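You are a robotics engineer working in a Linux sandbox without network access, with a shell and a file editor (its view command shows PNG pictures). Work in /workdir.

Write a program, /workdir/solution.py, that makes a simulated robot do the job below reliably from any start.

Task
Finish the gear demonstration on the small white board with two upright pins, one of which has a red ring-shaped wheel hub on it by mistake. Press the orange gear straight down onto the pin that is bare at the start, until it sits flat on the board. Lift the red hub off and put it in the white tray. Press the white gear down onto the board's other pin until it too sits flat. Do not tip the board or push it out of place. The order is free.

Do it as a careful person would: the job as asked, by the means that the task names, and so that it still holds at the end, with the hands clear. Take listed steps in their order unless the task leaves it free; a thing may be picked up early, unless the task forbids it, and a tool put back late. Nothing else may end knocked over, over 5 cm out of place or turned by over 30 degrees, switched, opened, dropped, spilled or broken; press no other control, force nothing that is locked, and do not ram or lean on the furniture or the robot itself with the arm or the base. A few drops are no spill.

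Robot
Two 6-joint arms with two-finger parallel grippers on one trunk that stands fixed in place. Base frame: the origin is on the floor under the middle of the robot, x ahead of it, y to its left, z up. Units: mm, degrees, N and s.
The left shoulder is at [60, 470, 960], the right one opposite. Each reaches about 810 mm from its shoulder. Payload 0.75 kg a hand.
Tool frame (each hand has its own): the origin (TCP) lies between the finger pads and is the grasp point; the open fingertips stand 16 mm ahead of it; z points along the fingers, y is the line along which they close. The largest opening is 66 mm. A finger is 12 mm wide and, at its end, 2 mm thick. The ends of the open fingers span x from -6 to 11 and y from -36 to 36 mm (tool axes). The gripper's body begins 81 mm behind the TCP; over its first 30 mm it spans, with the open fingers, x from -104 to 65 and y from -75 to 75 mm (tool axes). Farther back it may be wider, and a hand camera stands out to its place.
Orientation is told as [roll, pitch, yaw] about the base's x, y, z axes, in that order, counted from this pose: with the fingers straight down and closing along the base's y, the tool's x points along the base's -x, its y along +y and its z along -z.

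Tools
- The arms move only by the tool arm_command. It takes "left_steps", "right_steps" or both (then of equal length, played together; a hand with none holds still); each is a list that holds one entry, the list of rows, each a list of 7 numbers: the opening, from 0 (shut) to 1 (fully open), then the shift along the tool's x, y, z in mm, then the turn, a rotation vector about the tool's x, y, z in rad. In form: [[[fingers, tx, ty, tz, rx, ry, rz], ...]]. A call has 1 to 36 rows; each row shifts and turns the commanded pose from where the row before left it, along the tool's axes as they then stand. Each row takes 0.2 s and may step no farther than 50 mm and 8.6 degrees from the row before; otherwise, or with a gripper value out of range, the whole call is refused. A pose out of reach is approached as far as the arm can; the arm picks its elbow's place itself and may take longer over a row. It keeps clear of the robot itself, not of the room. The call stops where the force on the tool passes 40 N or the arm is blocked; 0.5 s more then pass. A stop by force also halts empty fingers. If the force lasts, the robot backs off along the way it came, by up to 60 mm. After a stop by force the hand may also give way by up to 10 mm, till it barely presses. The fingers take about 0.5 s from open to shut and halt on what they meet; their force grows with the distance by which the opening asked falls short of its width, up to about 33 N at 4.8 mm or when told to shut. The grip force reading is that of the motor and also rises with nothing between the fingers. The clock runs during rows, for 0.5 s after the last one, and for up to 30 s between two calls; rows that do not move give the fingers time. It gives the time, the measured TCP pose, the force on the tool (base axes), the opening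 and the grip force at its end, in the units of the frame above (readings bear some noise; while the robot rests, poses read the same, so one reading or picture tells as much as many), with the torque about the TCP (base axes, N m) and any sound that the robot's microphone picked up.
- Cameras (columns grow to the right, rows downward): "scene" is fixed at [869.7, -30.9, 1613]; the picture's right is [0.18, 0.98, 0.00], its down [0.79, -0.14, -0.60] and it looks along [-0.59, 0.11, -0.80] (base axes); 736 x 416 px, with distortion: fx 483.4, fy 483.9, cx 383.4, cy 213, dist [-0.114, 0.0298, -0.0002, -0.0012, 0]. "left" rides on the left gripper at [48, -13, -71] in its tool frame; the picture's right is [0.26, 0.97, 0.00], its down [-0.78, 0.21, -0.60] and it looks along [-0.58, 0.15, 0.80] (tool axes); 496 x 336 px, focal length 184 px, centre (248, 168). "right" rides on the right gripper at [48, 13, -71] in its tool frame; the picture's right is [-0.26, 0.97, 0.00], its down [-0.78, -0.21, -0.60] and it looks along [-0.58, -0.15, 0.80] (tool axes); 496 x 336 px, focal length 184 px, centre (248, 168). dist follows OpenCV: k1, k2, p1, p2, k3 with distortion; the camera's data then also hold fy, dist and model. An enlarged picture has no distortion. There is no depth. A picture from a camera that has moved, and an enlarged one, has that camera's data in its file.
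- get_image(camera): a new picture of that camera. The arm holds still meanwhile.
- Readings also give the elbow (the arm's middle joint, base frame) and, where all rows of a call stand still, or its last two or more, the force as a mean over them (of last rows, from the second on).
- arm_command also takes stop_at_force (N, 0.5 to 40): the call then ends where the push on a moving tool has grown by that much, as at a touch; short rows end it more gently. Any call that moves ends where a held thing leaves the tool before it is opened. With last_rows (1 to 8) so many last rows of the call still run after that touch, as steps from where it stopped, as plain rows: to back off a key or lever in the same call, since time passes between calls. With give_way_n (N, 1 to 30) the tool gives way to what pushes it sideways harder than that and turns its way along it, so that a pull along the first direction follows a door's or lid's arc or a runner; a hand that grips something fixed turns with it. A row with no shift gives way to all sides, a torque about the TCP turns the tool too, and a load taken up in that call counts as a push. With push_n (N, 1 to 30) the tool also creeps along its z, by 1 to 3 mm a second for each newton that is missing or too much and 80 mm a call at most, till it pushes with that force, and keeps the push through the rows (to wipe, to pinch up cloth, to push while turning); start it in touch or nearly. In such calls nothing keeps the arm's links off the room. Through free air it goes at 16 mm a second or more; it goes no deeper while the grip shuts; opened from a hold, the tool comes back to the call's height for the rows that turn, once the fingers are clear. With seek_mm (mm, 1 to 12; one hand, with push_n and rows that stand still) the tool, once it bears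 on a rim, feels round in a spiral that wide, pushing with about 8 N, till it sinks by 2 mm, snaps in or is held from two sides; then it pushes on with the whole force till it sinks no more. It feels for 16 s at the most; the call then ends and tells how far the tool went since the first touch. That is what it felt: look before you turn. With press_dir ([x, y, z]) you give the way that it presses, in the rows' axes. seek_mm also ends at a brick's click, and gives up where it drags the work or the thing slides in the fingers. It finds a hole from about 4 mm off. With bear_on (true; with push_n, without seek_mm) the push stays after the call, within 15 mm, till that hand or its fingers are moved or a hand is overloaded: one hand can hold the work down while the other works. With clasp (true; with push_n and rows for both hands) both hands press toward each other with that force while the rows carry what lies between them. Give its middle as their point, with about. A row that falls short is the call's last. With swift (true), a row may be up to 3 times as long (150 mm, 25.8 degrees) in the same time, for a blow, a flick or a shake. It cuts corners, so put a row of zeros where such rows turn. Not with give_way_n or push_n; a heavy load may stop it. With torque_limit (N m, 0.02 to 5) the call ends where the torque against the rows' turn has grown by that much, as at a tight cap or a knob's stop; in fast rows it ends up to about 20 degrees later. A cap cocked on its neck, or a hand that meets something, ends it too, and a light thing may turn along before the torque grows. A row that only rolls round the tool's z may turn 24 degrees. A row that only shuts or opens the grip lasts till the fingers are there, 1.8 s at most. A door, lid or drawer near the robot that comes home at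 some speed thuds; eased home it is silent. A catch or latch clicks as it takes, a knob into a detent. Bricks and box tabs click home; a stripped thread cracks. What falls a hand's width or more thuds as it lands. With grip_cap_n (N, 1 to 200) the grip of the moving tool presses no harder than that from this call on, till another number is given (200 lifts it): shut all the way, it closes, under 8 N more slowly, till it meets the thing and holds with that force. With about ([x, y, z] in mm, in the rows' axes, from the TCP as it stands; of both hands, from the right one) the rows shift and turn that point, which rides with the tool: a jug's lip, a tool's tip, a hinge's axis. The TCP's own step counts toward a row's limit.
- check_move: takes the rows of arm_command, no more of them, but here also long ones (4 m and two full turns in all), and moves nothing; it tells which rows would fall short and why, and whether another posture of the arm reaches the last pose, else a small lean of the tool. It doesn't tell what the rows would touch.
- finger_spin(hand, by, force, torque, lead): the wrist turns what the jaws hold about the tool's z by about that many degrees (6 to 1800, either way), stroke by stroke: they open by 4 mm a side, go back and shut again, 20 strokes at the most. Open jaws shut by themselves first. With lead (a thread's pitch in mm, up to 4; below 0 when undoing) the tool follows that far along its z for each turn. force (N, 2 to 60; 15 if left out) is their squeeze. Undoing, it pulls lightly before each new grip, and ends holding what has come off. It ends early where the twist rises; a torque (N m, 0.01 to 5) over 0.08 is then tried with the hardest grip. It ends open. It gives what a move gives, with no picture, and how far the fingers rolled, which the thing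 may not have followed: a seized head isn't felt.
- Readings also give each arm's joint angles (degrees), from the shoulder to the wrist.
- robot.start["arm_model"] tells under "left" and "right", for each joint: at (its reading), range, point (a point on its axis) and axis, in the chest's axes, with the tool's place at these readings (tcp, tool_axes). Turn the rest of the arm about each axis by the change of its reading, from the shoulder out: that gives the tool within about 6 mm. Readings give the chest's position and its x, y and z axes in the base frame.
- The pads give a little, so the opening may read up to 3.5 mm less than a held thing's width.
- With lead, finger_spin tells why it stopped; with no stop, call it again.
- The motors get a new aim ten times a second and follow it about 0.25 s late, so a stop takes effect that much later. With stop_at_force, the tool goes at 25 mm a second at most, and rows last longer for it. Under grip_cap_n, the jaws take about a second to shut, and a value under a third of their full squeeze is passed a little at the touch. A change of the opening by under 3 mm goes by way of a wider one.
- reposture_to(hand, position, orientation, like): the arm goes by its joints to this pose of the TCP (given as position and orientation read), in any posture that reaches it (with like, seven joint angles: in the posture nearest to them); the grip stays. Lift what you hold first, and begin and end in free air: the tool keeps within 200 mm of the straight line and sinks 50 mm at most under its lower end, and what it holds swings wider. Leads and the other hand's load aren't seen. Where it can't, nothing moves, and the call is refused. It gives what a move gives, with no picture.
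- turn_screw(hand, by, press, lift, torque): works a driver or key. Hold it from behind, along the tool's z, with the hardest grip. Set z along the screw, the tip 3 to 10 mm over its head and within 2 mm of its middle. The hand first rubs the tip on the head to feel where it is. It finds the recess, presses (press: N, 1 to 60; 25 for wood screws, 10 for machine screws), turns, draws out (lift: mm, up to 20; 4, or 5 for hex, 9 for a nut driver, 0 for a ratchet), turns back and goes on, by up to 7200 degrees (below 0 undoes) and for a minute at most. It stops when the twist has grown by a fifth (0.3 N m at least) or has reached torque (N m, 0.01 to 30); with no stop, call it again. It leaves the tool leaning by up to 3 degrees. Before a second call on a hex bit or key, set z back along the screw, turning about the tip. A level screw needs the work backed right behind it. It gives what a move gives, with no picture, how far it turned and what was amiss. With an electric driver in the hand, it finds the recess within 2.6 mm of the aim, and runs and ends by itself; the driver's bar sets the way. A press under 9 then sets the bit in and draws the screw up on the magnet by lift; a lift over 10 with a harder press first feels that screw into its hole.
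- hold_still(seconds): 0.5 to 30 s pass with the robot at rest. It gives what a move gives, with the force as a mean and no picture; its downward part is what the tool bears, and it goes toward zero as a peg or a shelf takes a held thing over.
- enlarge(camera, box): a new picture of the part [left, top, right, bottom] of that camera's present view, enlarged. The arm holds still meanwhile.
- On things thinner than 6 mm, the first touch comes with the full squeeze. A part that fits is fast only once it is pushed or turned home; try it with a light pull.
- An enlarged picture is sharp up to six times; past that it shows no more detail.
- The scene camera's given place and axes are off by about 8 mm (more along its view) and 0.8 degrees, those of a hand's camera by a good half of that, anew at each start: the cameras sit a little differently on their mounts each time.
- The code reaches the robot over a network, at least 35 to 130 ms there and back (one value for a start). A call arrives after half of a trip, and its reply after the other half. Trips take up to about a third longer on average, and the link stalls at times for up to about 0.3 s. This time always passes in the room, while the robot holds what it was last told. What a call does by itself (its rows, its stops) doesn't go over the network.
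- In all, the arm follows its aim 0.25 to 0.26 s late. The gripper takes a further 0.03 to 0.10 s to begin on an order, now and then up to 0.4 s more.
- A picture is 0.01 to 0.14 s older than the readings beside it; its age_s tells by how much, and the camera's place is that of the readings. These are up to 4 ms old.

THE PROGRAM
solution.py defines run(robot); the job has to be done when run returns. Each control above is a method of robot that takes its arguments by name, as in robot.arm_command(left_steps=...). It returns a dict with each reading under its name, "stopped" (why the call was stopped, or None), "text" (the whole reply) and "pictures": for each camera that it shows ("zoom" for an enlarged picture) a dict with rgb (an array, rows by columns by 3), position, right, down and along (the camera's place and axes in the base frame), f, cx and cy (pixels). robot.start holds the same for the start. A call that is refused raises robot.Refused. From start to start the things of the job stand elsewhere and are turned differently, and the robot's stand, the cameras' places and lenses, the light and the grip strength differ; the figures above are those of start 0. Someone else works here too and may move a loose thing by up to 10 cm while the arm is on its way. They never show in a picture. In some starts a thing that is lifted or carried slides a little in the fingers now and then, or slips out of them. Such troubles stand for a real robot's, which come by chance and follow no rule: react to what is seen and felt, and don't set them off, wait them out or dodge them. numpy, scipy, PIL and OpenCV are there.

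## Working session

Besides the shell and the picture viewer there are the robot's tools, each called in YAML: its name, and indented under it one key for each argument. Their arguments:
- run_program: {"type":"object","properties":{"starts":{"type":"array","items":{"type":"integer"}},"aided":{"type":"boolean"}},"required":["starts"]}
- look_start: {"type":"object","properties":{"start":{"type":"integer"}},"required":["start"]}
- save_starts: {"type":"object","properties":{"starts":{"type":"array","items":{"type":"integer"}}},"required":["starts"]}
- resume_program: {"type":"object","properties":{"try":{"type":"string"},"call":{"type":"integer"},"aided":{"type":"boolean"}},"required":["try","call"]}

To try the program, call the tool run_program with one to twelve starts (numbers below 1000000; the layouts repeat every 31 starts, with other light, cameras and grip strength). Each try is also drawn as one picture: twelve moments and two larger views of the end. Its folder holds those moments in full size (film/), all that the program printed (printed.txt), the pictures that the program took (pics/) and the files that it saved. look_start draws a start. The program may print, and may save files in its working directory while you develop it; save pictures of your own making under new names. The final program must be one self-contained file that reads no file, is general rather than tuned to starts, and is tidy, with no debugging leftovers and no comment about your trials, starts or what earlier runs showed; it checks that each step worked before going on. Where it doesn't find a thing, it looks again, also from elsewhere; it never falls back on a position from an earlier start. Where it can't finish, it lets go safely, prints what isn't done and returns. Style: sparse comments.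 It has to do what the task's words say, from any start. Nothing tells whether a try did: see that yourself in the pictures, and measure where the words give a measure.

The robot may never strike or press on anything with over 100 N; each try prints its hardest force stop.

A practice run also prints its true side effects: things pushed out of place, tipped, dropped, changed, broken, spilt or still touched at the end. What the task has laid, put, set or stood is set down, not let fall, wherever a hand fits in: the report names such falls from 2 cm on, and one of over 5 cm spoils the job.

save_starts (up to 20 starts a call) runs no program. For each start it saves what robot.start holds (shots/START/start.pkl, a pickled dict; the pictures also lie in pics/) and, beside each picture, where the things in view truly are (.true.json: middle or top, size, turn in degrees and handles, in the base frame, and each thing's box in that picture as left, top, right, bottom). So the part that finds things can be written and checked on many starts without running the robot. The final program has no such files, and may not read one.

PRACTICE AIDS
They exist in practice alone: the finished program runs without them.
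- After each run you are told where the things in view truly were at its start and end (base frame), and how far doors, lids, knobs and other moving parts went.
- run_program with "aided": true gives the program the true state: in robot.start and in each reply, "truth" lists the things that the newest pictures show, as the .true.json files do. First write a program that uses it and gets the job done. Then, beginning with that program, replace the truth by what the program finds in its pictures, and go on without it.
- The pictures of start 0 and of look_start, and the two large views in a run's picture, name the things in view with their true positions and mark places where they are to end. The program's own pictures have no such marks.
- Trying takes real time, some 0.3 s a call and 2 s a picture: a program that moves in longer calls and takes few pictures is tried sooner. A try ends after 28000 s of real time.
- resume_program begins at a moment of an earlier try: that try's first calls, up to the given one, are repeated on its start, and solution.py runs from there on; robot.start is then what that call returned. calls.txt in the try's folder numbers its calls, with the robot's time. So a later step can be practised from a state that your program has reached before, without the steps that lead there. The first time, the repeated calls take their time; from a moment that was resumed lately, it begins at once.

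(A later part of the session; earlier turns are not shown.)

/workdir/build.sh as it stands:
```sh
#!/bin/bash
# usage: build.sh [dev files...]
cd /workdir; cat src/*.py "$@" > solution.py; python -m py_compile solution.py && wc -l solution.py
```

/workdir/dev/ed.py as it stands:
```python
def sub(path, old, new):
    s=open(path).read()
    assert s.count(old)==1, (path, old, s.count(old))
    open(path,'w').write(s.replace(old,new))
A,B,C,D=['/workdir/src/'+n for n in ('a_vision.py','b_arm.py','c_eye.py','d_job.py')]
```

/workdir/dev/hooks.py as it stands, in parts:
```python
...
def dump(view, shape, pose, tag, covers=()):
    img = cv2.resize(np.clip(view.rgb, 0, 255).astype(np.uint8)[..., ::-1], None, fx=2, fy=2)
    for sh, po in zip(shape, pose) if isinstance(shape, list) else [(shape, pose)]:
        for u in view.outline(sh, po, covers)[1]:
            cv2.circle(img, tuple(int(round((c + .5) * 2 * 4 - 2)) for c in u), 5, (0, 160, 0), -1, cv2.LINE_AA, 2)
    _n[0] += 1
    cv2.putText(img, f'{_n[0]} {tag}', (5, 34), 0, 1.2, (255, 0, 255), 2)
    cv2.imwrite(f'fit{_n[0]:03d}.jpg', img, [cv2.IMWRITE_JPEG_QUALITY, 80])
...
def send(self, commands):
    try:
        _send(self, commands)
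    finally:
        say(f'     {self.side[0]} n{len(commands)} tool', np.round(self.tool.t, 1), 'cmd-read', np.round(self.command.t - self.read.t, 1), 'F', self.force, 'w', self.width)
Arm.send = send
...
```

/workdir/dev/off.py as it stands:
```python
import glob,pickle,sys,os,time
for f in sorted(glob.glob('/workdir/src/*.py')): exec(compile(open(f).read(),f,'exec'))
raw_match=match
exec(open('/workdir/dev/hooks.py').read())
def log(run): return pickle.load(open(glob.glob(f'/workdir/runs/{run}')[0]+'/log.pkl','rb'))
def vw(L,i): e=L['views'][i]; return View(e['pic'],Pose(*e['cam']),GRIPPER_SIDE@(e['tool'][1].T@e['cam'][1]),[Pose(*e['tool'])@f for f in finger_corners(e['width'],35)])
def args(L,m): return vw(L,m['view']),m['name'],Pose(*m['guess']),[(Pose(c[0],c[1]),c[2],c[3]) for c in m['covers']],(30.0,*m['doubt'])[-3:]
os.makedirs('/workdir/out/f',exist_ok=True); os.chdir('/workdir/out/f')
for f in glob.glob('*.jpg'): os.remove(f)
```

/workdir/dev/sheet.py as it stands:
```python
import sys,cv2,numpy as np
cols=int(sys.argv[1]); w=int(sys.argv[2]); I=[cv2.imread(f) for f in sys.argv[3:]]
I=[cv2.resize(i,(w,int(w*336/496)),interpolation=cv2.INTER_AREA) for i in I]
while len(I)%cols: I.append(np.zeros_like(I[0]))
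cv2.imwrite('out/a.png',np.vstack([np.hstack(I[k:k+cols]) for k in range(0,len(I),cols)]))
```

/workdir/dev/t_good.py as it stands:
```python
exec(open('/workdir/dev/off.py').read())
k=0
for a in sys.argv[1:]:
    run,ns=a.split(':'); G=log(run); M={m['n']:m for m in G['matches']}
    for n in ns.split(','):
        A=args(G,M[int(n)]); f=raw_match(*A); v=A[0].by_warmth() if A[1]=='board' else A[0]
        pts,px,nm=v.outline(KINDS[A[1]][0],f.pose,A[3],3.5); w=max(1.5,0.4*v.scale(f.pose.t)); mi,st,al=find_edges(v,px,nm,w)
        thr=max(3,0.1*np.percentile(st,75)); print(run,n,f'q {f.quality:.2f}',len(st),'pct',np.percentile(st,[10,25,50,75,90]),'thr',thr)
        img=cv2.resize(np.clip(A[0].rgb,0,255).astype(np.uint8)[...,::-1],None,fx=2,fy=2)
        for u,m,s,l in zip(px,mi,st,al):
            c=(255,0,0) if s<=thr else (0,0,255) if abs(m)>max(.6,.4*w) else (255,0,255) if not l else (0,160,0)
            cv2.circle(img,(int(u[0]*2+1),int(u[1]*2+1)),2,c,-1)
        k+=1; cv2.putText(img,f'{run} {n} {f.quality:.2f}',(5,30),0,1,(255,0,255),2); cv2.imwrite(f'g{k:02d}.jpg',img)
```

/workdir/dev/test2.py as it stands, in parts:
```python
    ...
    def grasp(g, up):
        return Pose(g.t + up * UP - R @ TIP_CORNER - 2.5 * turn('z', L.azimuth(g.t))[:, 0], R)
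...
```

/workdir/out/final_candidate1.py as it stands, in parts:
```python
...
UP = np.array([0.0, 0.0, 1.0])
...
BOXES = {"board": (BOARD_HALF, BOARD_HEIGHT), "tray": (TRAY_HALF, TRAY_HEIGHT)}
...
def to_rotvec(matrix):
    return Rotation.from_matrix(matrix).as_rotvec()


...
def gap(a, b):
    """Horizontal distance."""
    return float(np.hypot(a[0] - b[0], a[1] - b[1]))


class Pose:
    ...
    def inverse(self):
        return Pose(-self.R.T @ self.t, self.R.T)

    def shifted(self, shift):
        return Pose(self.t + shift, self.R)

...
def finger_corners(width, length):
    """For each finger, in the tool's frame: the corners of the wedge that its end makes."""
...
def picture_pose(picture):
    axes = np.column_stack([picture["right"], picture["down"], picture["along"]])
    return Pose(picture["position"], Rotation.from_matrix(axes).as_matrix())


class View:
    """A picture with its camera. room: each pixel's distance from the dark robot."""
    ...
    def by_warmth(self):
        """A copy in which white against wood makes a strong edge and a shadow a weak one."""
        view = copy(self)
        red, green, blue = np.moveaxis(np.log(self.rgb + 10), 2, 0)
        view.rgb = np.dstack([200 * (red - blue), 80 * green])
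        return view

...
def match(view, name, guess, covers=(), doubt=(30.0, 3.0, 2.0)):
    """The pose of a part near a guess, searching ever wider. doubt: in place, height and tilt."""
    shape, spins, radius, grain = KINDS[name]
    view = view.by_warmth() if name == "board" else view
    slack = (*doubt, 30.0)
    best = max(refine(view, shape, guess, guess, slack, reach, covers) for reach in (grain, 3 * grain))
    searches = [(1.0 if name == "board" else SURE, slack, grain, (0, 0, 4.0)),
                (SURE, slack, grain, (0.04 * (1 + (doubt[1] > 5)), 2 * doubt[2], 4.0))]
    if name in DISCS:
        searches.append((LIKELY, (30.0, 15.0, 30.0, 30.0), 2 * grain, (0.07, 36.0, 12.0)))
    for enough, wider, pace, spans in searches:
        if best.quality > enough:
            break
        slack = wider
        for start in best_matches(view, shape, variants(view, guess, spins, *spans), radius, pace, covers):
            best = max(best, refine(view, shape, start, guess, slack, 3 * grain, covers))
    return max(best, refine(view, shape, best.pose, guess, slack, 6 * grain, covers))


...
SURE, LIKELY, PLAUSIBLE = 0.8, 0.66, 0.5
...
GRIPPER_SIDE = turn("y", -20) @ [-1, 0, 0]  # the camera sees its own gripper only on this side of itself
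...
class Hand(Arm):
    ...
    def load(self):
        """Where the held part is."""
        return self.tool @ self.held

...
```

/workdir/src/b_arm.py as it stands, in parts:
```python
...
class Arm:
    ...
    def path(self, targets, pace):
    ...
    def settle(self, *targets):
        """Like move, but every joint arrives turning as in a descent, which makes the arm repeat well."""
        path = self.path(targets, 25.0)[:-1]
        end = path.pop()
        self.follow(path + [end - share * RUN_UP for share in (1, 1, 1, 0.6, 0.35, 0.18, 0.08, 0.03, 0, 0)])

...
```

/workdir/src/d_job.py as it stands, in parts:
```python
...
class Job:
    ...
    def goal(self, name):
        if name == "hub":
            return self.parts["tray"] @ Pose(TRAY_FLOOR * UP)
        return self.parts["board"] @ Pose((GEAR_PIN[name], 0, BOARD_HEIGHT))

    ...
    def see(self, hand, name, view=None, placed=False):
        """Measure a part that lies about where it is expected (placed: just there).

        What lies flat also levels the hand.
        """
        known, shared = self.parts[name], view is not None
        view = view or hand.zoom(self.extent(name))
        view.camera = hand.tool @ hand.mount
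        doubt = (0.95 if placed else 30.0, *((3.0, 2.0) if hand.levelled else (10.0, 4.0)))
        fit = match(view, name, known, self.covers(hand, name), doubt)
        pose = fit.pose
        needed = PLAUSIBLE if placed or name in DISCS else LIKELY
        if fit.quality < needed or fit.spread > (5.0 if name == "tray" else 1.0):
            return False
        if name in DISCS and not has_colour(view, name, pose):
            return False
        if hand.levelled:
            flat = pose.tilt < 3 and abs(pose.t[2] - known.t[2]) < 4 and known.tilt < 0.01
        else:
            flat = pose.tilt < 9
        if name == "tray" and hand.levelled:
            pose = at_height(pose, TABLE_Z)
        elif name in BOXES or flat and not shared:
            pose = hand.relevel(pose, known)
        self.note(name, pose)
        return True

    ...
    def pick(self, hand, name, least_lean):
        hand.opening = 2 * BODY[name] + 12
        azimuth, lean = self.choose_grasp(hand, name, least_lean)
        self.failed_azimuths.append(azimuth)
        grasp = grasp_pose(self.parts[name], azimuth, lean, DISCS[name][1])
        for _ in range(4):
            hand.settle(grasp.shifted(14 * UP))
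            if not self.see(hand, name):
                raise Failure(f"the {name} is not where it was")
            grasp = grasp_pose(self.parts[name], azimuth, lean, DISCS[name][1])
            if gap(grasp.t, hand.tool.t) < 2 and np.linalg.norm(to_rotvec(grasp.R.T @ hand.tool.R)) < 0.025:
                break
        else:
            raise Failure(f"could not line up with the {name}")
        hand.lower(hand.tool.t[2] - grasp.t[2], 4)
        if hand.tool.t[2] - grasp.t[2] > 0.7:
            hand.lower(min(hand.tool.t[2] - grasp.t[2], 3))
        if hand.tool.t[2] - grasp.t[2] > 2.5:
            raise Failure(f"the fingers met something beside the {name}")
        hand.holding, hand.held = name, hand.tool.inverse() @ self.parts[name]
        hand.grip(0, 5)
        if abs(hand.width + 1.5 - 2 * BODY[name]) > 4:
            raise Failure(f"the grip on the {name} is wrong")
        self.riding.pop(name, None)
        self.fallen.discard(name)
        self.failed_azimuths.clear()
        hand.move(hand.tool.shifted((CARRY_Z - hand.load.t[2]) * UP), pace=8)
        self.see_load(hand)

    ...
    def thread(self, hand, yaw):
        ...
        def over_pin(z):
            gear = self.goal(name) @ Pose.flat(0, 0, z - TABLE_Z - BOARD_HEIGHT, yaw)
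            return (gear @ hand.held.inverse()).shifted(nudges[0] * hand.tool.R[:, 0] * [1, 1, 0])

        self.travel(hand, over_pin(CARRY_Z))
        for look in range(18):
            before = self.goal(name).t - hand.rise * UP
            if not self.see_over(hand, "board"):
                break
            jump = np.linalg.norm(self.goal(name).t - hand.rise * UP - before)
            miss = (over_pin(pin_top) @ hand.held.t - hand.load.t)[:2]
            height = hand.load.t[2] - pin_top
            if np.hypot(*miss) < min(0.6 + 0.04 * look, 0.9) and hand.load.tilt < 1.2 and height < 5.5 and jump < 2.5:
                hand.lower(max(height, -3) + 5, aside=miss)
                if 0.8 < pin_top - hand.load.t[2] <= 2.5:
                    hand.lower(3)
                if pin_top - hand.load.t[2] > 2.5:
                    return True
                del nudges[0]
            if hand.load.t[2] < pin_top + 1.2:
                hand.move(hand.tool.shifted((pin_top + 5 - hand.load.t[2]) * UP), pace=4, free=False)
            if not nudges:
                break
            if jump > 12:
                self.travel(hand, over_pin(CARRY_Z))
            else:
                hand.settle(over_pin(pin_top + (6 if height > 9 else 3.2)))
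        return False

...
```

run_program:
  starts: [200,211]
  aided: true

```text
start 200: the program ran to its end; ended at 182 s after 117 calls; force stops 0; side effects: none; picture: runs/026_start200/film.png
truly, at the start (base frame, mm): bored gear middle [431.0, 66.0, 904.0], turned 116.0 degrees; first gear pin top [513.0, 170.0, 908.0], turned -90.0 degrees; wheel hub middle [571.0, 166.0, 913.0], turned 0.0 degrees; white sorting tray top [533.0, -70.0, 903.0], turned 0.0 degrees; bored gear middle [496.0, 269.0, 904.0], turned 82.0 degrees; second gear pin top [571.0, 170.0, 908.0], turned -90.0 degrees; gear board middle [543.0, 170.0, 913.0], turned 0.0 degrees; sorting tray middle [533.0, -70.0, 911.0], turned 0.0 degrees; second island drawer middle [436.0, 351.0, 784.0], slid to 0.0 (shut 0.0, open 312.0); glue stick middle [590.0, 450.0, 948.0], turned 0.0 degrees; third island drawer middle [436.0, -233.0, 784.0], slid to 0.0 (shut 0.0, open 312.0); printed cube middle [713.0, 120.0, 914.0], turned 25.0 degrees; hex driver middle [690.0, 470.0, 910.0], turned 80.0 degrees; second pull-out board middle [478.0, 351.0, 681.0], slid to 0.0 (shut 0.0, open 300.0)
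truly, at the end (base frame, mm): bored gear middle [513.0, 170.0, 912.0], turned 127.0 degrees; first gear pin top [513.0, 169.0, 908.0], turned -90.0 degrees; wheel hub middle [534.0, -70.0, 908.0], turned -55.0 degrees; white sorting tray top [533.0, -70.0, 903.0], turned 0.0 degrees; bored gear middle [572.0, 170.0, 912.0], turned 94.0 degrees; second gear pin top [571.0, 169.0, 908.0], turned -90.0 degrees; glue stick middle [590.0, 450.0, 948.0], turned 0.0 degrees; white printer model dial middle [615.0, -475.0, 940.0], turned to -0.0 degrees (shut 0.0, open 60.0); gear board middle [543.0, 169.0, 913.0], turned 0.0 degrees; third island drawer middle [436.0, -233.0, 784.0], slid to 0.0 (shut 0.0, open 312.0); hex driver middle [690.0, 470.0, 910.0], turned 80.0 degrees; white printer bed carriage middle [673.0, -625.0, 1021.0], slid to -0.0 (shut -50.0, open 30.0); white printer build plate middle [673.0, -625.0, 1057.0], turned -90.0 degrees; white printer gantry middle [658.0, -625.0, 1232.0], slid to -0.0 (shut -100.0, open 10.0); sorting tray middle [533.0, -70.0, 911.0], turned 0.0 degrees
truly, parts that move: second island drawer slides from 0 (shut) to 312 (open) mm: 0 at the start, 0 to 0 on the way, 0 at the end; third island drawer slides from 0 (shut) to 312 (open) mm: 0 at the start, 0 to 0 on the way, 0 at the end; second pull-out board slides from 0 (shut) to 300 (open) mm: 0 at the start, 0 to 0 on the way, 0 at the end; white printer model dial turns from 0 (shut) to 60 (open) degrees: -0 at the start, -0 to -0 on the way, -0 at the end; white printer bed carriage slides from -50 (shut) to 30 (open) mm: -0 at the start, -0 to -0 on the way, -0 at the end; white printer gantry slides from -100 (shut) to 10 (open) mm: -0 at the start, -0 to -0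 on the way, -0 at the end; wheel hub rib slides from 0 (shut) to 2 (open) mm: -0 at the start, -0 to -0 on the way, -0 at the end; third pull-out board slides from 0 (shut) to 300 (open) mm: 0 at the start, 0 to 0 on the way, 0 at the end
Done: both gears sit on their pins and the hub is in the tray.

start 211: the program ran to its end; ended at 258 s after 133 calls; force stops 0; side effects: none; picture: runs/026_start211/film.png
truly, at the start (base frame, mm): bored gear middle [348.0, 17.0, 904.0], turned -164.0 degrees; first gear pin top [455.0, 120.0, 908.0], turned -90.0 degrees; wheel hub middle [513.0, 116.0, 913.0], turned 0.0 degrees; white sorting tray top [475.0, -120.0, 903.0], turned 0.0 degrees; bored gear middle [444.0, 223.0, 904.0], turned 99.0 degrees; second gear pin top [513.0, 120.0, 908.0], turned -90.0 degrees; sorting tray middle [475.0, -120.0, 911.0], turned 0.0 degrees; gear board middle [485.0, 120.0, 913.0], turned 0.0 degrees; second island drawer middle [486.0, 301.0, 784.0], slid to 0.0 (shut 0.0, open 312.0); third island drawer middle [486.0, -283.0, 784.0], slid to 0.0 (shut 0.0, open 312.0); glue stick middle [640.0, 400.0, 948.0], turned 0.0 degrees; printed cube middle [655.0, 70.0, 914.0], turned 25.0 degrees
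truly, at the end (base frame, mm): bored gear middle [453.0, 118.0, 912.0], turned -157.0 degrees; first gear pin top [454.0, 118.0, 908.0], turned -91.0 degrees; wheel hub middle [477.0, -121.0, 908.0], turned -40.0 degrees; white sorting tray top [475.0, -120.0, 903.0], turned 0.0 degrees; bored gear middle [512.0, 116.0, 912.0], turned 105.0 degrees; second gear pin top [512.0, 116.0, 908.0], turned -91.0 degrees; second island drawer middle [486.0, 301.0, 784.0], slid to 0.0 (shut 0.0, open 312.0); wheel hub rib middle [487.0, -129.0, 910.0], slid to -0.0 (shut 0.0, open 2.0); third island drawer middle [486.0, -283.0, 784.0], slid to 0.0 (shut 0.0, open 312.0); sorting tray middle [475.0, -120.0, 911.0], turned 0.0 degrees; gear board middle [484.0, 117.0, 913.0], turned -1.0 degrees; white printer model dial middle [665.0, -525.0, 940.0], turned to -0.0 degrees (shut 0.0, open 60.0)
truly, parts that move: second island drawer slides from 0 (shut) to 312 (open) mm: 0 at the start, 0 to 0 on the way, 0 at the end; third island drawer slides from 0 (shut) to 312 (open) mm: 0 at the start, 0 to 0 on the way, 0 at the end; white printer model dial turns from 0 (shut) to 60 (open) degrees: -0 at the start, -0 to -0 on the way, -0 at the end; second pull-out board slides from 0 (shut) to 300 (open) mm: 0 at the start, 0 to 0 on the way, 0 at the end; wheel hub rib slides from 0 (shut) to 2 (open) mm: -0 at the start, -0 to -0 on the way, -0 at the end; third pull-out board slides from 0 (shut) to 300 (open) mm: 0 at the start, 0 to 0 on the way, 0 at the end
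Done: both gears sit on their pins and the hub is in the tray.
```

```bash
cd /workdir && grep -h "tray" runs/026_start2*/trace.txt | grep -v TRUE | cut -c1-150; grep -h "#.* tray" runs/02[1-4]*/trace.txt | awk '{print $5, $7, $NF}' | sort | tr '\n' '|' ; echo; ls runs/025_start200 runs/025_start200/pics | head -80 | tr '\n' ' '; python dev/rep.py '026*'
```

```text
   4.5 OVERVIEW ['board', 'tray', 'orange', 'white', 'hub']
   4.5   spot tray True [534.  -63.5 900. ] yaw 0.0 tilt 0.00 [1.   0.61 0.56 0.56 0.53]
 110.4   #28 tray q 0.98 s 0.12 [534.61 -71.58 900.83] yaw -2.8 tilt 0.85 d [4.5 1.8 0.8] 0.2s
 110.4   OVER tray True load-goal [-2.78 -3.44 37.56] tilt 0.36 held [ 6.81 -0.2  23.97] rise -0.4 [ 2.37  0.74 -1.1 ]
 122.2   #30 tray q 0.95 s 0.09 [535.07 -71.82 900.92] yaw -2.4 tilt 0.09 d [ 0.5 -0.2  0.9] 0.3s
   4.8 OVERVIEW ['board', 'tray', 'orange', 'white', 'hub']
   4.8   spot tray True [ 472.09 -103.73  900.  ] yaw 0.0 tilt 0.00 [1.   0.57 0.55 0.53 0.5 ]
 157.8   #39 tray q 0.84 s 0.17 [ 476.28 -116.51  899.74] yaw -1.1 tilt 1.04 d [ 4.8  3.3 -0.3] 3.2s
 157.8   OVER tray True load-goal [-4.02 -4.89 38.69] tilt 0.32 held [ 3.38 -0.22 20.61] rise 2.0 [-5.09 -0.18  0.84]
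 173.3   #41 tray q 1.00 s 0.09 [ 478.53 -117.87  900.5 ] yaw -1.4 tilt 0.21 d [ 2.3 -1.4  0.5] 0.2s
0.45 0.14 6.8s|0.65 0.91 7.7s|0.84 4.44 0.2s|0.90 1.33 0.7s|0.91 0.13 0.1s|0.91 0.19 0.2s|0.93 0.99 0.2s|0.94 0.08 2.4s|0.95 0.07 0.2s|0.95 0.07 0.8s|0.95 0.56 0.7s|0.96 0.09 2.8s|0.97 0.10 7.8s|0.97 0.80 0.2s|0.98 0.07 0.7s|0.98 0.07 2.6s|0.98 0.08 0.2s|0.99 0.06 2.8s|0.99 0.08 0.2s|0.99 0.08 0.8s|0.99 0.08 2.9s|0.99 0.08 8.1s|0.99 0.14 0.2s|0.99 0.14 8.5s|0.99 0.16 0.1s|0.99 0.65 7.5s|1.00 0.06 0.1s|1.00 0.06 0.2s|1.00 0.06 8.1s|1.00 0.07 0.2s|1.00 0.07 2.9s|1.00 0.07 7.6s|1.00 0.08 0.7s|1.00 0.08 0.7s|1.00 0.08 0.8s|1.00 0.09 2.8s|1.00 0.09 7.9s|1.00 1.48 0.1s|1.00 2.96 0.2s|1.00 4.23 0.2s|
runs/025_start200: calls.txt film film.png pics printed.txt solution.py  runs/025_start200/pics: 000_left.json 000_left.png 000_right.json 000_right.png 000_scene.json 000_scene.png 003_scene.json 003_scene.png 006_zoom.json 006_zoom.png 007_zoom.json 007_zoom.png 008_zoom.json 008_zoom.png 010_zoom.json 010_zoom.png 013_zoom.json 013_zoom.png 018_zoom.json 018_zoom.png 020_zoom.json 020_zoom.png 023_zoom.json 023_zoom.png 025_zoom.json 025_zoom.png 028_zoom.json 028_zoom.png 030_zoom.json 030_zoom.png 033_zoom.json 033_zoom.png 041_zoom.json 041_zoom.png 044_zoom.json 044_zoom.png 047_zoom.json 047_zoom.png 053_zoom.json 053_zoom.png 055_zoom.json 055_zoom.png 068_zoom.json 068_zoom.png 069_zoom.json 069_zoom.png 071_zoom.json 071_zoom.png 074_zoom.json 074_zoom.png 079_zoom.json 079_zoom.png 081_zoom.json 081_zoom.png 084_zoom.json 084_zoom.png 093_zoom.json 093_zoom.png 096_zoom.json 096_zoom.png 098_zoom.json 098_zoom.png 101_zoom.json 101_zoom.png 104_zoom.json 104_zoom.png 107_zoom.json 107_zoom.png 109_zoom.json 109_zoom.png 115_zoom.json == 026_start200  181.7  pics 58
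   (543,170,0,0)@0.0 [L orange 10] MOUNT@26.8:3looks RELE(543,169,0,0)@41.8 [L hub 15] 61.5 !! FAIL in pick could not line up with the hub LET_GO@61.5 [L hub 15] [R hub 30] PICK@98.8:1looks [L white 25] OVERFALSE@148.7 MOUNT@138.4:7looks
   low #43b0.49 cpu 19
== 026_start211  257.7  pics 77
   (485,120,0,0)@0.0 spot@18.0orange [L orange 15] MOUN(486,119,0,0)@55.2 MOUN(485,119,0,0)@96.3 MOUNT@42.2:10looks [L hub 10] PICK(485,118,-1,0)@120.2 [R hub 10] PICK@144.5:1looks [L white 15] MOUN(484,117,-1,0)@236.1 MOUNT@189.4:10looks
   low #3o0.12 #11o0.75 #13o0.73 #15o0.72 #17o0.74 #19o0.72 #23o0.72 #25o0.75 #27o0.71 #74o0.75 cpu 63
```

```bash
cd /workdir && ls runs/025_start210/pics/*zoom.png runs/025_start211/pics/*zoom.png runs/025_start201/pics/*zoom.png | sed 's/.*start//; s/.pics./:/; s/_zoom.png//' | tr '\n' ' '; python dev/sheet.py 4 480 runs/025_start200/pics/0{71,74,79,81,84,93}_zoom.png runs/026_start200/fit0{28,43}.jpg
```

```text
201:006 201:007 201:008 201:010 201:013 201:018 201:020 201:023 201:025 201:028 201:037 201:039 201:042 201:044 201:049 201:052 201:065 201:066 201:068 201:071 201:077 201:079 201:082 201:091 201:094 201:097 201:100 201:102 201:106 201:108 201:113 201:115 201:118 201:121 201:125 201:133 210:006 210:007 210:008 210:011 210:014 210:020 210:022 210:025 210:027 210:030 210:032 210:035 210:037 210:046 210:048 210:051 210:057 210:059 210:072 210:073 210:075 210:080 210:087 210:090 210:092 210:098 210:100 210:103 210:112 210:116 210:118 210:121 210:125 210:127 210:130 210:138 211:006 211:007 211:008 211:010 211:013 211:015 211:021 211:024 211:027 211:033 211:036 211:045 211:047 211:050 211:052 211:057 211:060 211:073 211:074 211:077 211:080 211:082 211:087 211:089 211:092 211:101 211:104 211:107 211:109 211:112 211:115 211:118 211:120 211:126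 211:128 211:130 211:138 
```

View /workdir/out/a.png

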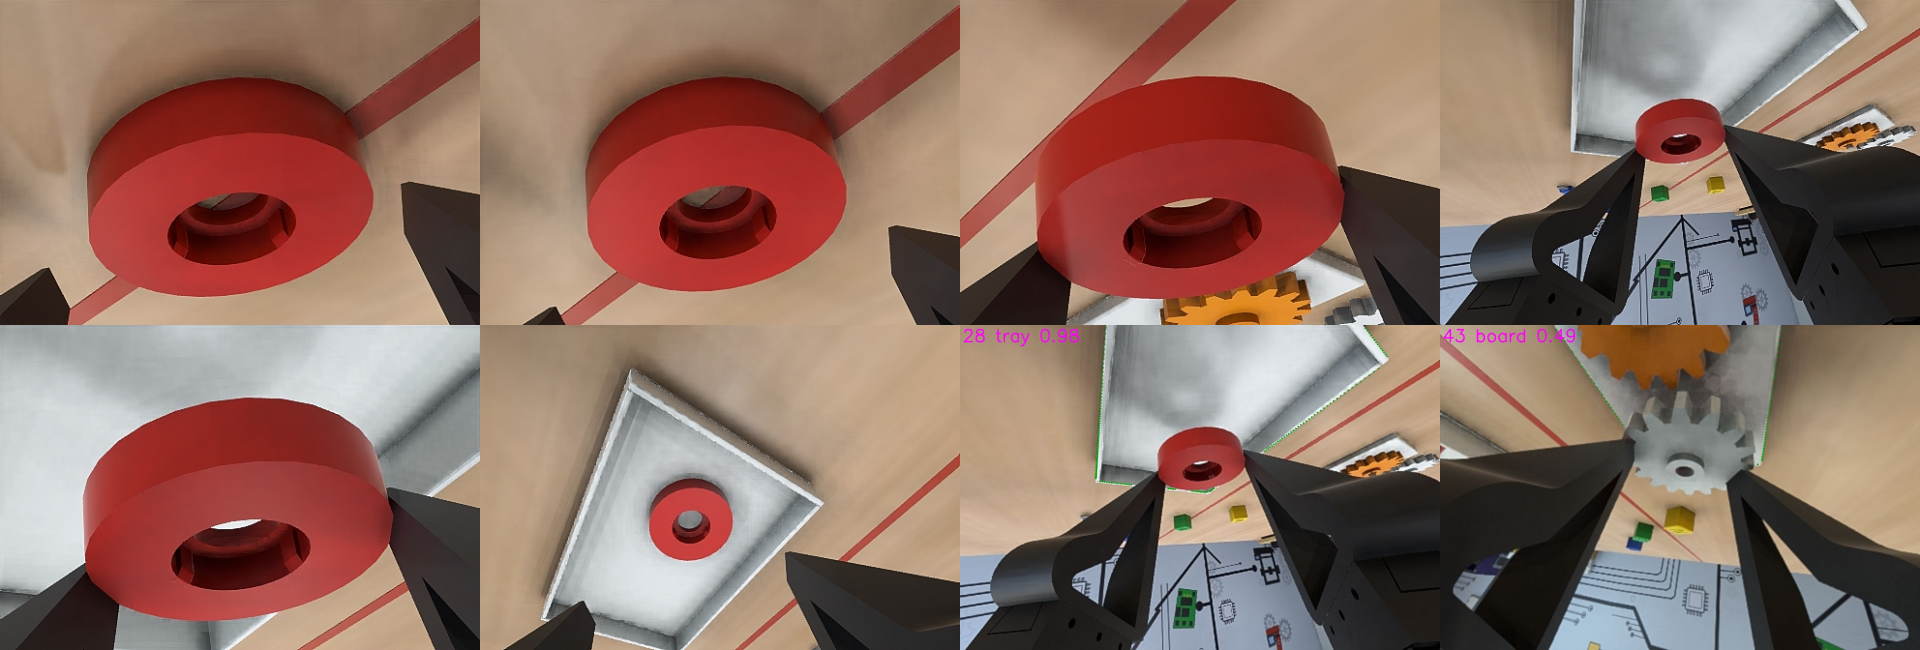

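```bash
cd /workdir && cat > dev/t_tray.py <<'E'
exec(open('/workdir/dev/off.py').read())
import json
from PIL import Image
rng=np.random.default_rng(1)
for old,n,new,k in (('025_start200',81,'026_start200',28),('025_start211',87,'026_start211',39)):
    G=log(new); m=[m for m in G['matches'] if m['n']==k][0]; e=G['views'][m['view']]
    pic=json.load(open(f'/workdir/runs/{old}/pics/{n:03d}_zoom.json')); pic['rgb']=np.array(Image.open(f'/workdir/runs/{old}/pics/{n:03d}_zoom.png').convert('RGB'))
    T=picture_pose(pic)@picture_pose(e['pic']).inverse()
    cam,tool=T@Pose(*e['cam']),T@Pose(*e['tool'])
    v=View(pic,cam,GRIPPER_SIDE@(tool.R.T@cam.R),[tool@f for f in finger_corners(e['width'],35)])
    cov=[(T@Pose(c[0],c[1]),c[2],c[3]) if c[0][2]>925 else (Pose(c[0],c[1]),c[2],c[3]) for c in m['covers']]
    o=[]
    for i in range(8):
        g=Pose(*m['guess']).shifted([*rng.uniform(-8,8,2),0]); f=raw_match(v,'tray',g,cov)
        o.append(f"{np.round(f.pose.t[:2]-m['fit'][0][:2])} q{f.quality:.2f} s{f.spread:.1f} c{f.contrast:.1f}")
        dump(v,tray_outline,f.pose,o[-1],cov)
    print(old,' | '.join(o))
E
python dev/t_tray.py; python dev/sheet.py 4 480 out/f/fit*.jpg
```

```text
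025_start200 [-0.  1.] q1.00 s0.2 c12.2 | [-0.  4.] q0.90 s0.2 c10.4 | [-32.   2.] q0.92 s2.2 c11.5 | [-0.  1.] q1.00 s0.2 c12.2 | [-32.   2.] q0.92 s2.2 c11.5 | [-0.  1.] q1.00 s0.2 c12.2 | [-32.   2.] q0.92 s2.2 c11.5 | [-32.   2.] q0.95 s2.2 c11.6
025_start211 [-11.  -5.] q0.00 sinf c0.0 | [-10.  -7.] q0.00 sinf c0.0 | [-1. -7.] q0.00 sinf c0.0 | [-5.  4.] q0.00 sinf c0.0 | [3. 0.] q0.00 sinf c0.0 | [-4. -7.] q0.00 sinf c0.0 | [-10.   4.] q0.00 sinf c0.0 | [-5. -9.] q0.00 sinf c0.0
```

View /workdir/out/a.png

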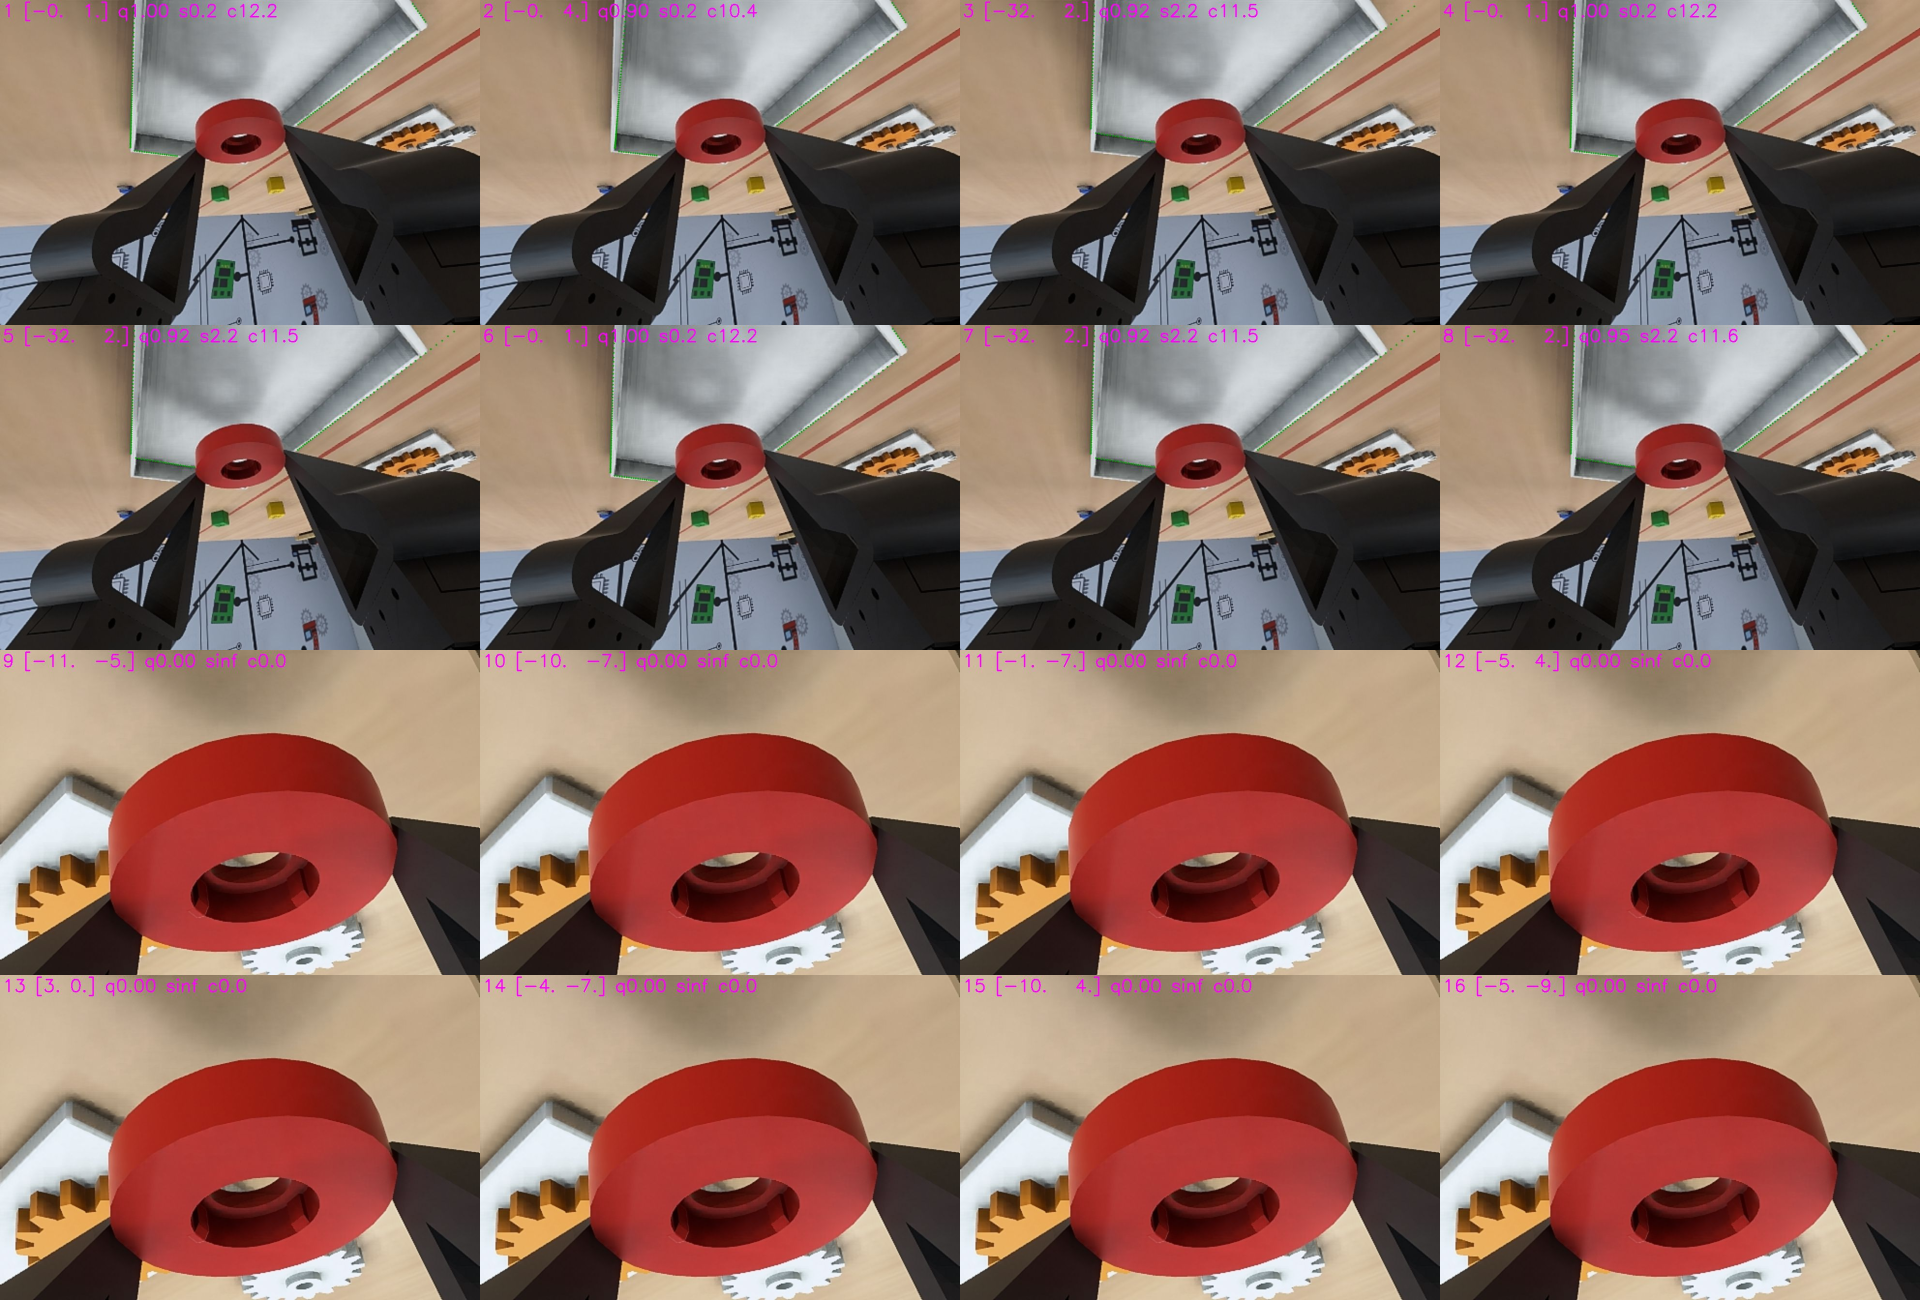

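```bash
cd /workdir && python - <<'E'
exec(open('/workdir/dev/ed.py').read())
sub(A,'view.by_warmth() if name == "board" else view','view.by_warmth() if name in BOXES else view')
sub(A,'(1.0 if name == "board" else SURE,','(1.0 if name in BOXES else SURE,')
E
sed -i "s/('025_start211',87/('025_start211',89/" dev/t_tray.py; sed -i "s/A\[1\]=='board'/A[1] in BOXES/" dev/t_good.py; python dev/t_tray.py
cat > dev/t_tray2.py <<'E'
exec(open('/workdir/dev/off.py').read())
rng=np.random.default_rng(0); o=[]
for run in sorted(glob.glob('/workdir/runs/02[0-6]_*'))[int(sys.argv[1])::2]:
    if not os.path.exists(run+'/log.pkl'): continue
    G=log(os.path.basename(run))
    for m in G['matches']:
        if m['name']=='tray':
            A=list(args(G,m)); p=Pose(*m['fit']); r=[]; g=A[2]; t=time.process_time()
            for i in range(2):
                A[2]=g.shifted([*rng.uniform(-12,12,2),0]); f=raw_match(*A); r.append(f"{f.quality:.2f},{f.spread:.1f},{gap(f.pose.t,p.t):.0f}")
            o.append(f"{run[-3:]}#{m['n']}({m['q']:.2f}) "+' '.join(r)+f" {(time.process_time()-t)/2:.0f}s")
print(' | '.join(o))
E
(python dev/t_tray2.py 0 & python dev/t_tray2.py 1; wait)
```

```text
025_start200 [-0.  0.] q1.00 s0.2 c7.4 | [-0.  0.] q1.00 s0.2 c7.4 | [-0.  0.] q1.00 s0.2 c7.4 | [-0.  0.] q1.00 s0.2 c7.4 | [-0.  0.] q1.00 s0.2 c7.4 | [-0.  0.] q1.00 s0.2 c7.4 | [-0.  0.] q1.00 s0.2 c7.4 | [-0.  0.] q1.00 s0.2 c7.4
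025_start211 [-5.  5.] q1.00 s5.2 c7.1 | [-5.  5.] q1.00 s5.2 c7.1 | [-5.  5.] q1.00 s5.2 c7.1 | [-5.  5.] q1.00 s5.2 c7.1 | [-5.  5.] q1.00 s5.2 c7.1 | [-5.  5.] q1.00 s5.2 c7.1 | [-5.  5.] q1.00 s5.2 c7.1 | [-5.  5.] q1.00 s5.2 c7.1
112#48(1.00) 1.00,0.2,0 0.57,0.7,28 2s | 112#50(1.00) 1.00,0.1,0 1.00,0.1,0 1s | 102#30(0.90) 1.00,0.8,2 1.00,0.8,2 1s | 102#32(0.99) 1.00,0.1,0 1.00,0.1,0 1s | 117#35(0.99) 1.00,0.1,0 1.00,0.1,0 1s | 117#37(1.00) 1.00,0.1,0 1.00,0.1,0 1s | 118#23(0.99) 0.99,0.1,0 0.99,0.1,0 4s | 118#28(0.95) 1.00,0.6,4 1.00,0.6,4 1s | 118#30(1.00) 1.00,0.1,0 1.00,0.1,0 1s | 121#23(0.99) 1.00,0.1,0 1.00,0.1,0 2s | 123#24(0.97) 0.99,0.1,0 0.99,0.1,0 8s | 123#35(0.84) 0.92,2.4,3 0.92,2.5,3 1s | 123#37(0.99) 1.00,0.1,0 1.00,0.1,0 1s | 122#25(1.00) 1.00,0.1,0 1.00,0.1,0 4s | 122#30(1.00) 0.97,1.8,1 0.97,1.8,1 1s | 122#32(0.99) 1.00,0.1,0 1.00,0.1,0 2s | 126#18(1.00) 1.00,0.1,0 1.00,0.1,0 1s | 126#23(0.97) 1.00,0.7,4 1.00,0.7,4 2s | 126#25(1.00) 1.00,0.1,0 1.00,0.1,0 1s | 128#30(1.00) 1.00,0.1,0 1.00,0.1,0 1s | 200#28(0.98) 1.00,0.1,0 1.00,0.1,0 1s | 200#30(0.95) 0.98,0.1,0 0.83,0.1,6 1s
111#30(0.90) 1.00,5.0,3 1.00,5.0,3 1s | 111#32(0.99) 1.00,0.1,0 1.00,0.1,0 2s | 113#85(1.00) 1.00,0.1,0 1.00,0.1,0 1s | 114#22(0.99) 1.00,0.1,1 1.00,0.1,1 1s | 114#24(1.00) 1.00,0.1,0 1.00,0.1,0 1s | 116#29(0.91) 1.00,0.1,0 1.00,0.1,0 1s | 116#31(0.95) 1.00,0.1,0 1.00,0.1,0 1s | 118#38(0.65) 1.00,0.1,26 1.00,0.1,26 8s | 118#39(0.45) 0.77,0.2,2 0.75,0.1,2 8s | 118#40(0.99) 1.00,0.3,3 1.00,0.3,3 1s | 118#42(1.00) 1.00,0.1,0 1.00,0.1,0 1s | 120#22(0.96) 0.76,1.2,34 0.79,0.1,3 3s | 120#24(0.91) 0.97,0.1,5 0.90,0.2,0 1s | 119#17(1.00) 1.00,0.1,0 1.00,0.1,0 4s | 119#24(0.99) 1.00,0.2,0 1.00,0.2,0 1s | 119#26(1.00) 1.00,0.1,0 1.00,0.1,0 1s | 124#19(0.98) 1.00,0.1,0 1.00,0.1,0 1s | 124#24(1.00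) 1.00,2.8,3 1.00,2.8,3 1s | 124#26(0.95) 0.99,0.1,0 0.99,0.1,0 1s | 125#22(1.00) 1.00,0.1,0 1.00,0.1,0 1s | 125#31(1.00) 1.00,4.7,3 1.00,4.7,3 1s | 125#33(0.98) 0.98,0.1,0 0.98,0.1,0 1s | 127#23(0.94) 1.00,0.1,0 1.00,0.1,0 2s | 129#43(0.93) 0.92,1.0,5 0.94,5.0,21 1s | 129#45(0.98) 1.00,0.1,0 0.85,0.1,7 1s | 211#39(0.84) 1.00,0.2,1 1.00,0.2,1 1s | 211#41(1.00) 1.00,0.1,0 1.00,0.1,0 1s
```

```bash
cd /workdir && python - <<'E'
exec(open('/workdir/dev/ed.py').read())
sub(D,'(5.0 if name == "tray" else 1.0)','(9.0 if name == "tray" else 1.0)')
E
awk '$1>=189 && $1<=240' runs/026_start211/trace.txt | grep -v 'TRUE\|#' | sed 's/  */ /g; s/cmd-read/c/; s/load-goal//; s/F \[[^]]*\]//; s/held.*//; s/w 4[0-9.]*//' | cut -c1-150;  awk '$1>=44 && $1<=62' runs/026_start200/trace.txt | grep -v 'TRUE' | sed 's/  */ /g; s/cmd-read/c/; s/load-goal//; s/F \[[^]]*\]//; s/held.*//' | cut -c1-150
```

```text
 189.4 l n6 tool [443.4 224.7 960.9] c [ 4.6 -2.2 25.4]   move err [ 0. -1.3 1.1] [-0.1 0.2 -0.1]
 189.4 MOUNT left
 189.4 THREAD left 1.4311243122018502
 192.0 l n8 tool [512.3 122.8 957.5] c [ 3.9 -2.2 13.3]   move err [ 0.2 0.34 -2.11] [-0. -0. -0.]
 192.0 OVER board True  [ 0.53 1.33 29.19] tilt 0.20 
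 196.1 l n10 tool [510.8 120.2 949. ] c [ 2.8 -0.5 10.2]   settle err [-0.98 -1.41 -3.46] [0. 0.6 0.1]
 196.1 OVER board True  [-2.21 -1.02 20.73] tilt 0.72 
 205.2 l n10 tool [513.6 122.2 948.2] c [ 1.7 -2.1 10.5]   settle err [ 0.81 0.97 -1.55] [ 0.3 0. -0. ]
 205.2 OVER board True  [ 1.47 1.47 19.81] tilt 0.32 
 209.3 l n10 tool [511.9 122.5 950.2] c [ 2.2 -3. 9.1]   settle err [0.11 1.36 0.51] [ 0.1 -0.3 -0.1]
 209.3 OVER board True  [-0.92 1.8 21.9 ] tilt 0.58 
 214.3 l n10 tool [513.5 120.8 949.8] c [ 1.6 -2.2 9.1]   settle err [ 0.72 -0.23 0.2 ] [-0.1 -0. 0.1]
 214.3 OVER board True  [ 1.62 -0.13 21.45] tilt 0.18 
 218.5 l n10 tool [511.3 120.6 949.7] c [ 2.4 -1.9 9.1]   settle err [-0.32 -0.51 0.08] [ 0.2 -0. 0.1]
 218.5 OVER board True  [-1.64 -0.88 21.71] tilt 0.77 
 222.6 l n10 tool [513.9 122.1 949.4] c [ 1.3 -2.3 9.4]   settle err [ 0.97 0.03 -0.26] [-0.1 -0.1 -0.1]
 222.6 OVER board True  [ 1.71 0.47 20.75] tilt 0.20 
 226.7 l n10 tool [511.9 121.1 949. ] c [ 1.9 -1.9 9.9]   settle err [ 0.06 -0.39 -0.65] [ 0.1 -0. -0.2]
 226.7 OVER board True  [-1.01 -0.39 20.85] tilt 0.39 
 233.2 l n10 tool [512.8 121.7 950.7] c [ 2.1 -1.9 8.4]   settle err [-0.12 -0.42 1.14] [-0. -0.1 0.2]
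 233.2 OVER board True  [ 0.75 0.29 22.23] tilt 0.20 
 236.1 l n5 tool [512.7 120.3 945.9] c [ 1.5 -0.8 4.1]  
 237.4 l n3 tool [512.4 117.7 954.3] c [ 3.6 -0.6 33.8]   move err [-0.3 -2.6 2.88] [-0.4 0.4 0. ]
 45.0 l n5 tool [513.8 164.7 949.3] c [ 3.7 -2.8 38. ]  w 56.4 move err [ 0.2 -0.9 0.2] [-0.2 0.1 0.1]
 45.0 CHECK left orange
 46.8 l n6 tool [ 515.6 185.2 1033.3] c [-3.1 2.7 37. ]  w 65.8 move err [ 3.39 0.72 -0.24] [-0. -0.2 -0.2]
 46.8 #12 board q 0.96 s 0.06 [543.86 165.14 900.52] yaw -2.4 tilt 0.13 d [-0.3 0.8 0.5] 0.8s
 46.8 #13 orange q 0.96 s 0.17 [513.85 167.53 907.35] yaw -2.5 tilt 0.48 d [ 0.6 1.1 -0.7] 0.1s
 46.8 in_place orange True [-0.17 0.86 -0.65] yaw -0.1 tilt 0.48
 46.8 BRING hub
 46.8 LOCATE left hub
 46.8 SEARCH left hub
 49.3 l n4 tool [563.3 166.7 980.9] c [ 1.2 0.2 14.1]  w 65.8 move err [ 2.6 -1.04 3.31] [-0.1 -0.6 -0. ]
 49.3 #14 hub q 0.99 s 0.12 [572.11 161.9 907.72] yaw -2.7 tilt 0.37 d [ 0.1 1. -0.3] 0.1s
 49.3 PICK left hub 15
 52.5 l n11 tool [567.8 162.6 941.8] c [ 1.5 -3.2 12.9]  w 65.8 settle err [-3.8 0.93 -3.5 ] [-0.2 0.4 -0.1]
 52.5 #15 hub q 0.93 s 0.11 [572. 161.54 907.93] yaw -3.0 tilt 0.04 d [ 0.2 -0. -0.1] 0.1s
 55.3 l n10 tool [569.5 163.6 942.1] c [ 0.6 -3.7 11.4]  w 65.8 settle err [-2.29 1.91 -3.13] [ 0.4 0.4 -0.1]
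 55.3 #16 hub q 0.96 s 0.11 [571.9 161.54 908.16] yaw -3.3 tilt 0.03 d [-0.1 -0. 0.2] 0.1s
 58.4 l n10 tool [568.7 162.3 940.9] c [ 2.3 -3.3 14.3]  w 65.8 settle err [-3. 0.65 -4.39] [0.2 0.5 0.2]
 58.4 #17 hub q 0.98 s 0.11 [572.1 161.42 908.3 ] yaw -3.6 tilt 0.01 d [ 0.2 -0.1 0.3] 0.1s
 61.5 l n10 tool [569.6 163.1 945.2] c [ 2.7 -4.3 11.9]  w 65.8 settle err [-2.29 1.55 -0.09] [ 0.4 0.1 -0.3]
 61.5 #18 hub q 1.00 s 0.11 [571.9 161.58 908.17] yaw -3.8 tilt 0.03 d [-0.2 0.2 0.2] 0.1s
 61.5 !! FAIL in pick could not line up with the hub
 61.5 LET_GO left
```

```bash
cd /workdir && python - <<'E'
exec(open('/workdir/dev/ed.py').read())
sub(D,'''            jump = np.linalg.norm(self.goal(name).t - hand.rise * UP - before)
''','''            change = self.goal(name).t - hand.rise * UP - before
            jump = np.linalg.norm(change)
''')
sub(D,'''                hand.settle(over_pin(pin_top + (6 if height > 9 else 3.2)))
''','''                damping = 0.4 * (height < 9 and jump < 1.5)
                hand.settle(over_pin(pin_top + (6 if height > 9 else 3.2)).shifted(-damping * change * [1, 1, 0]))
''')
sub(D,'''        for _ in range(4):
            hand.settle(grasp.shifted(14 * UP))''','''        for tolerance in (2.0, 2.0, 2.3, 2.6, 3.0, 3.0):
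            hand.settle(grasp.shifted(14 * UP))''')
sub(D,'''            if gap(grasp.t, hand.tool.t) < 2 and np.linalg.norm(to_rotvec(grasp.R.T @ hand.tool.R)) < 0.025:
''','''            if gap(grasp.t, hand.tool.t) < tolerance and np.linalg.norm(to_rotvec(grasp.R.T @ hand.tool.R)) < 0.025:
''')
E
./build.sh dev/hooks.py; awk 'length>119 {print FILENAME": "FNR": "length}' src/*.py
```

```text
1425 solution.py
```

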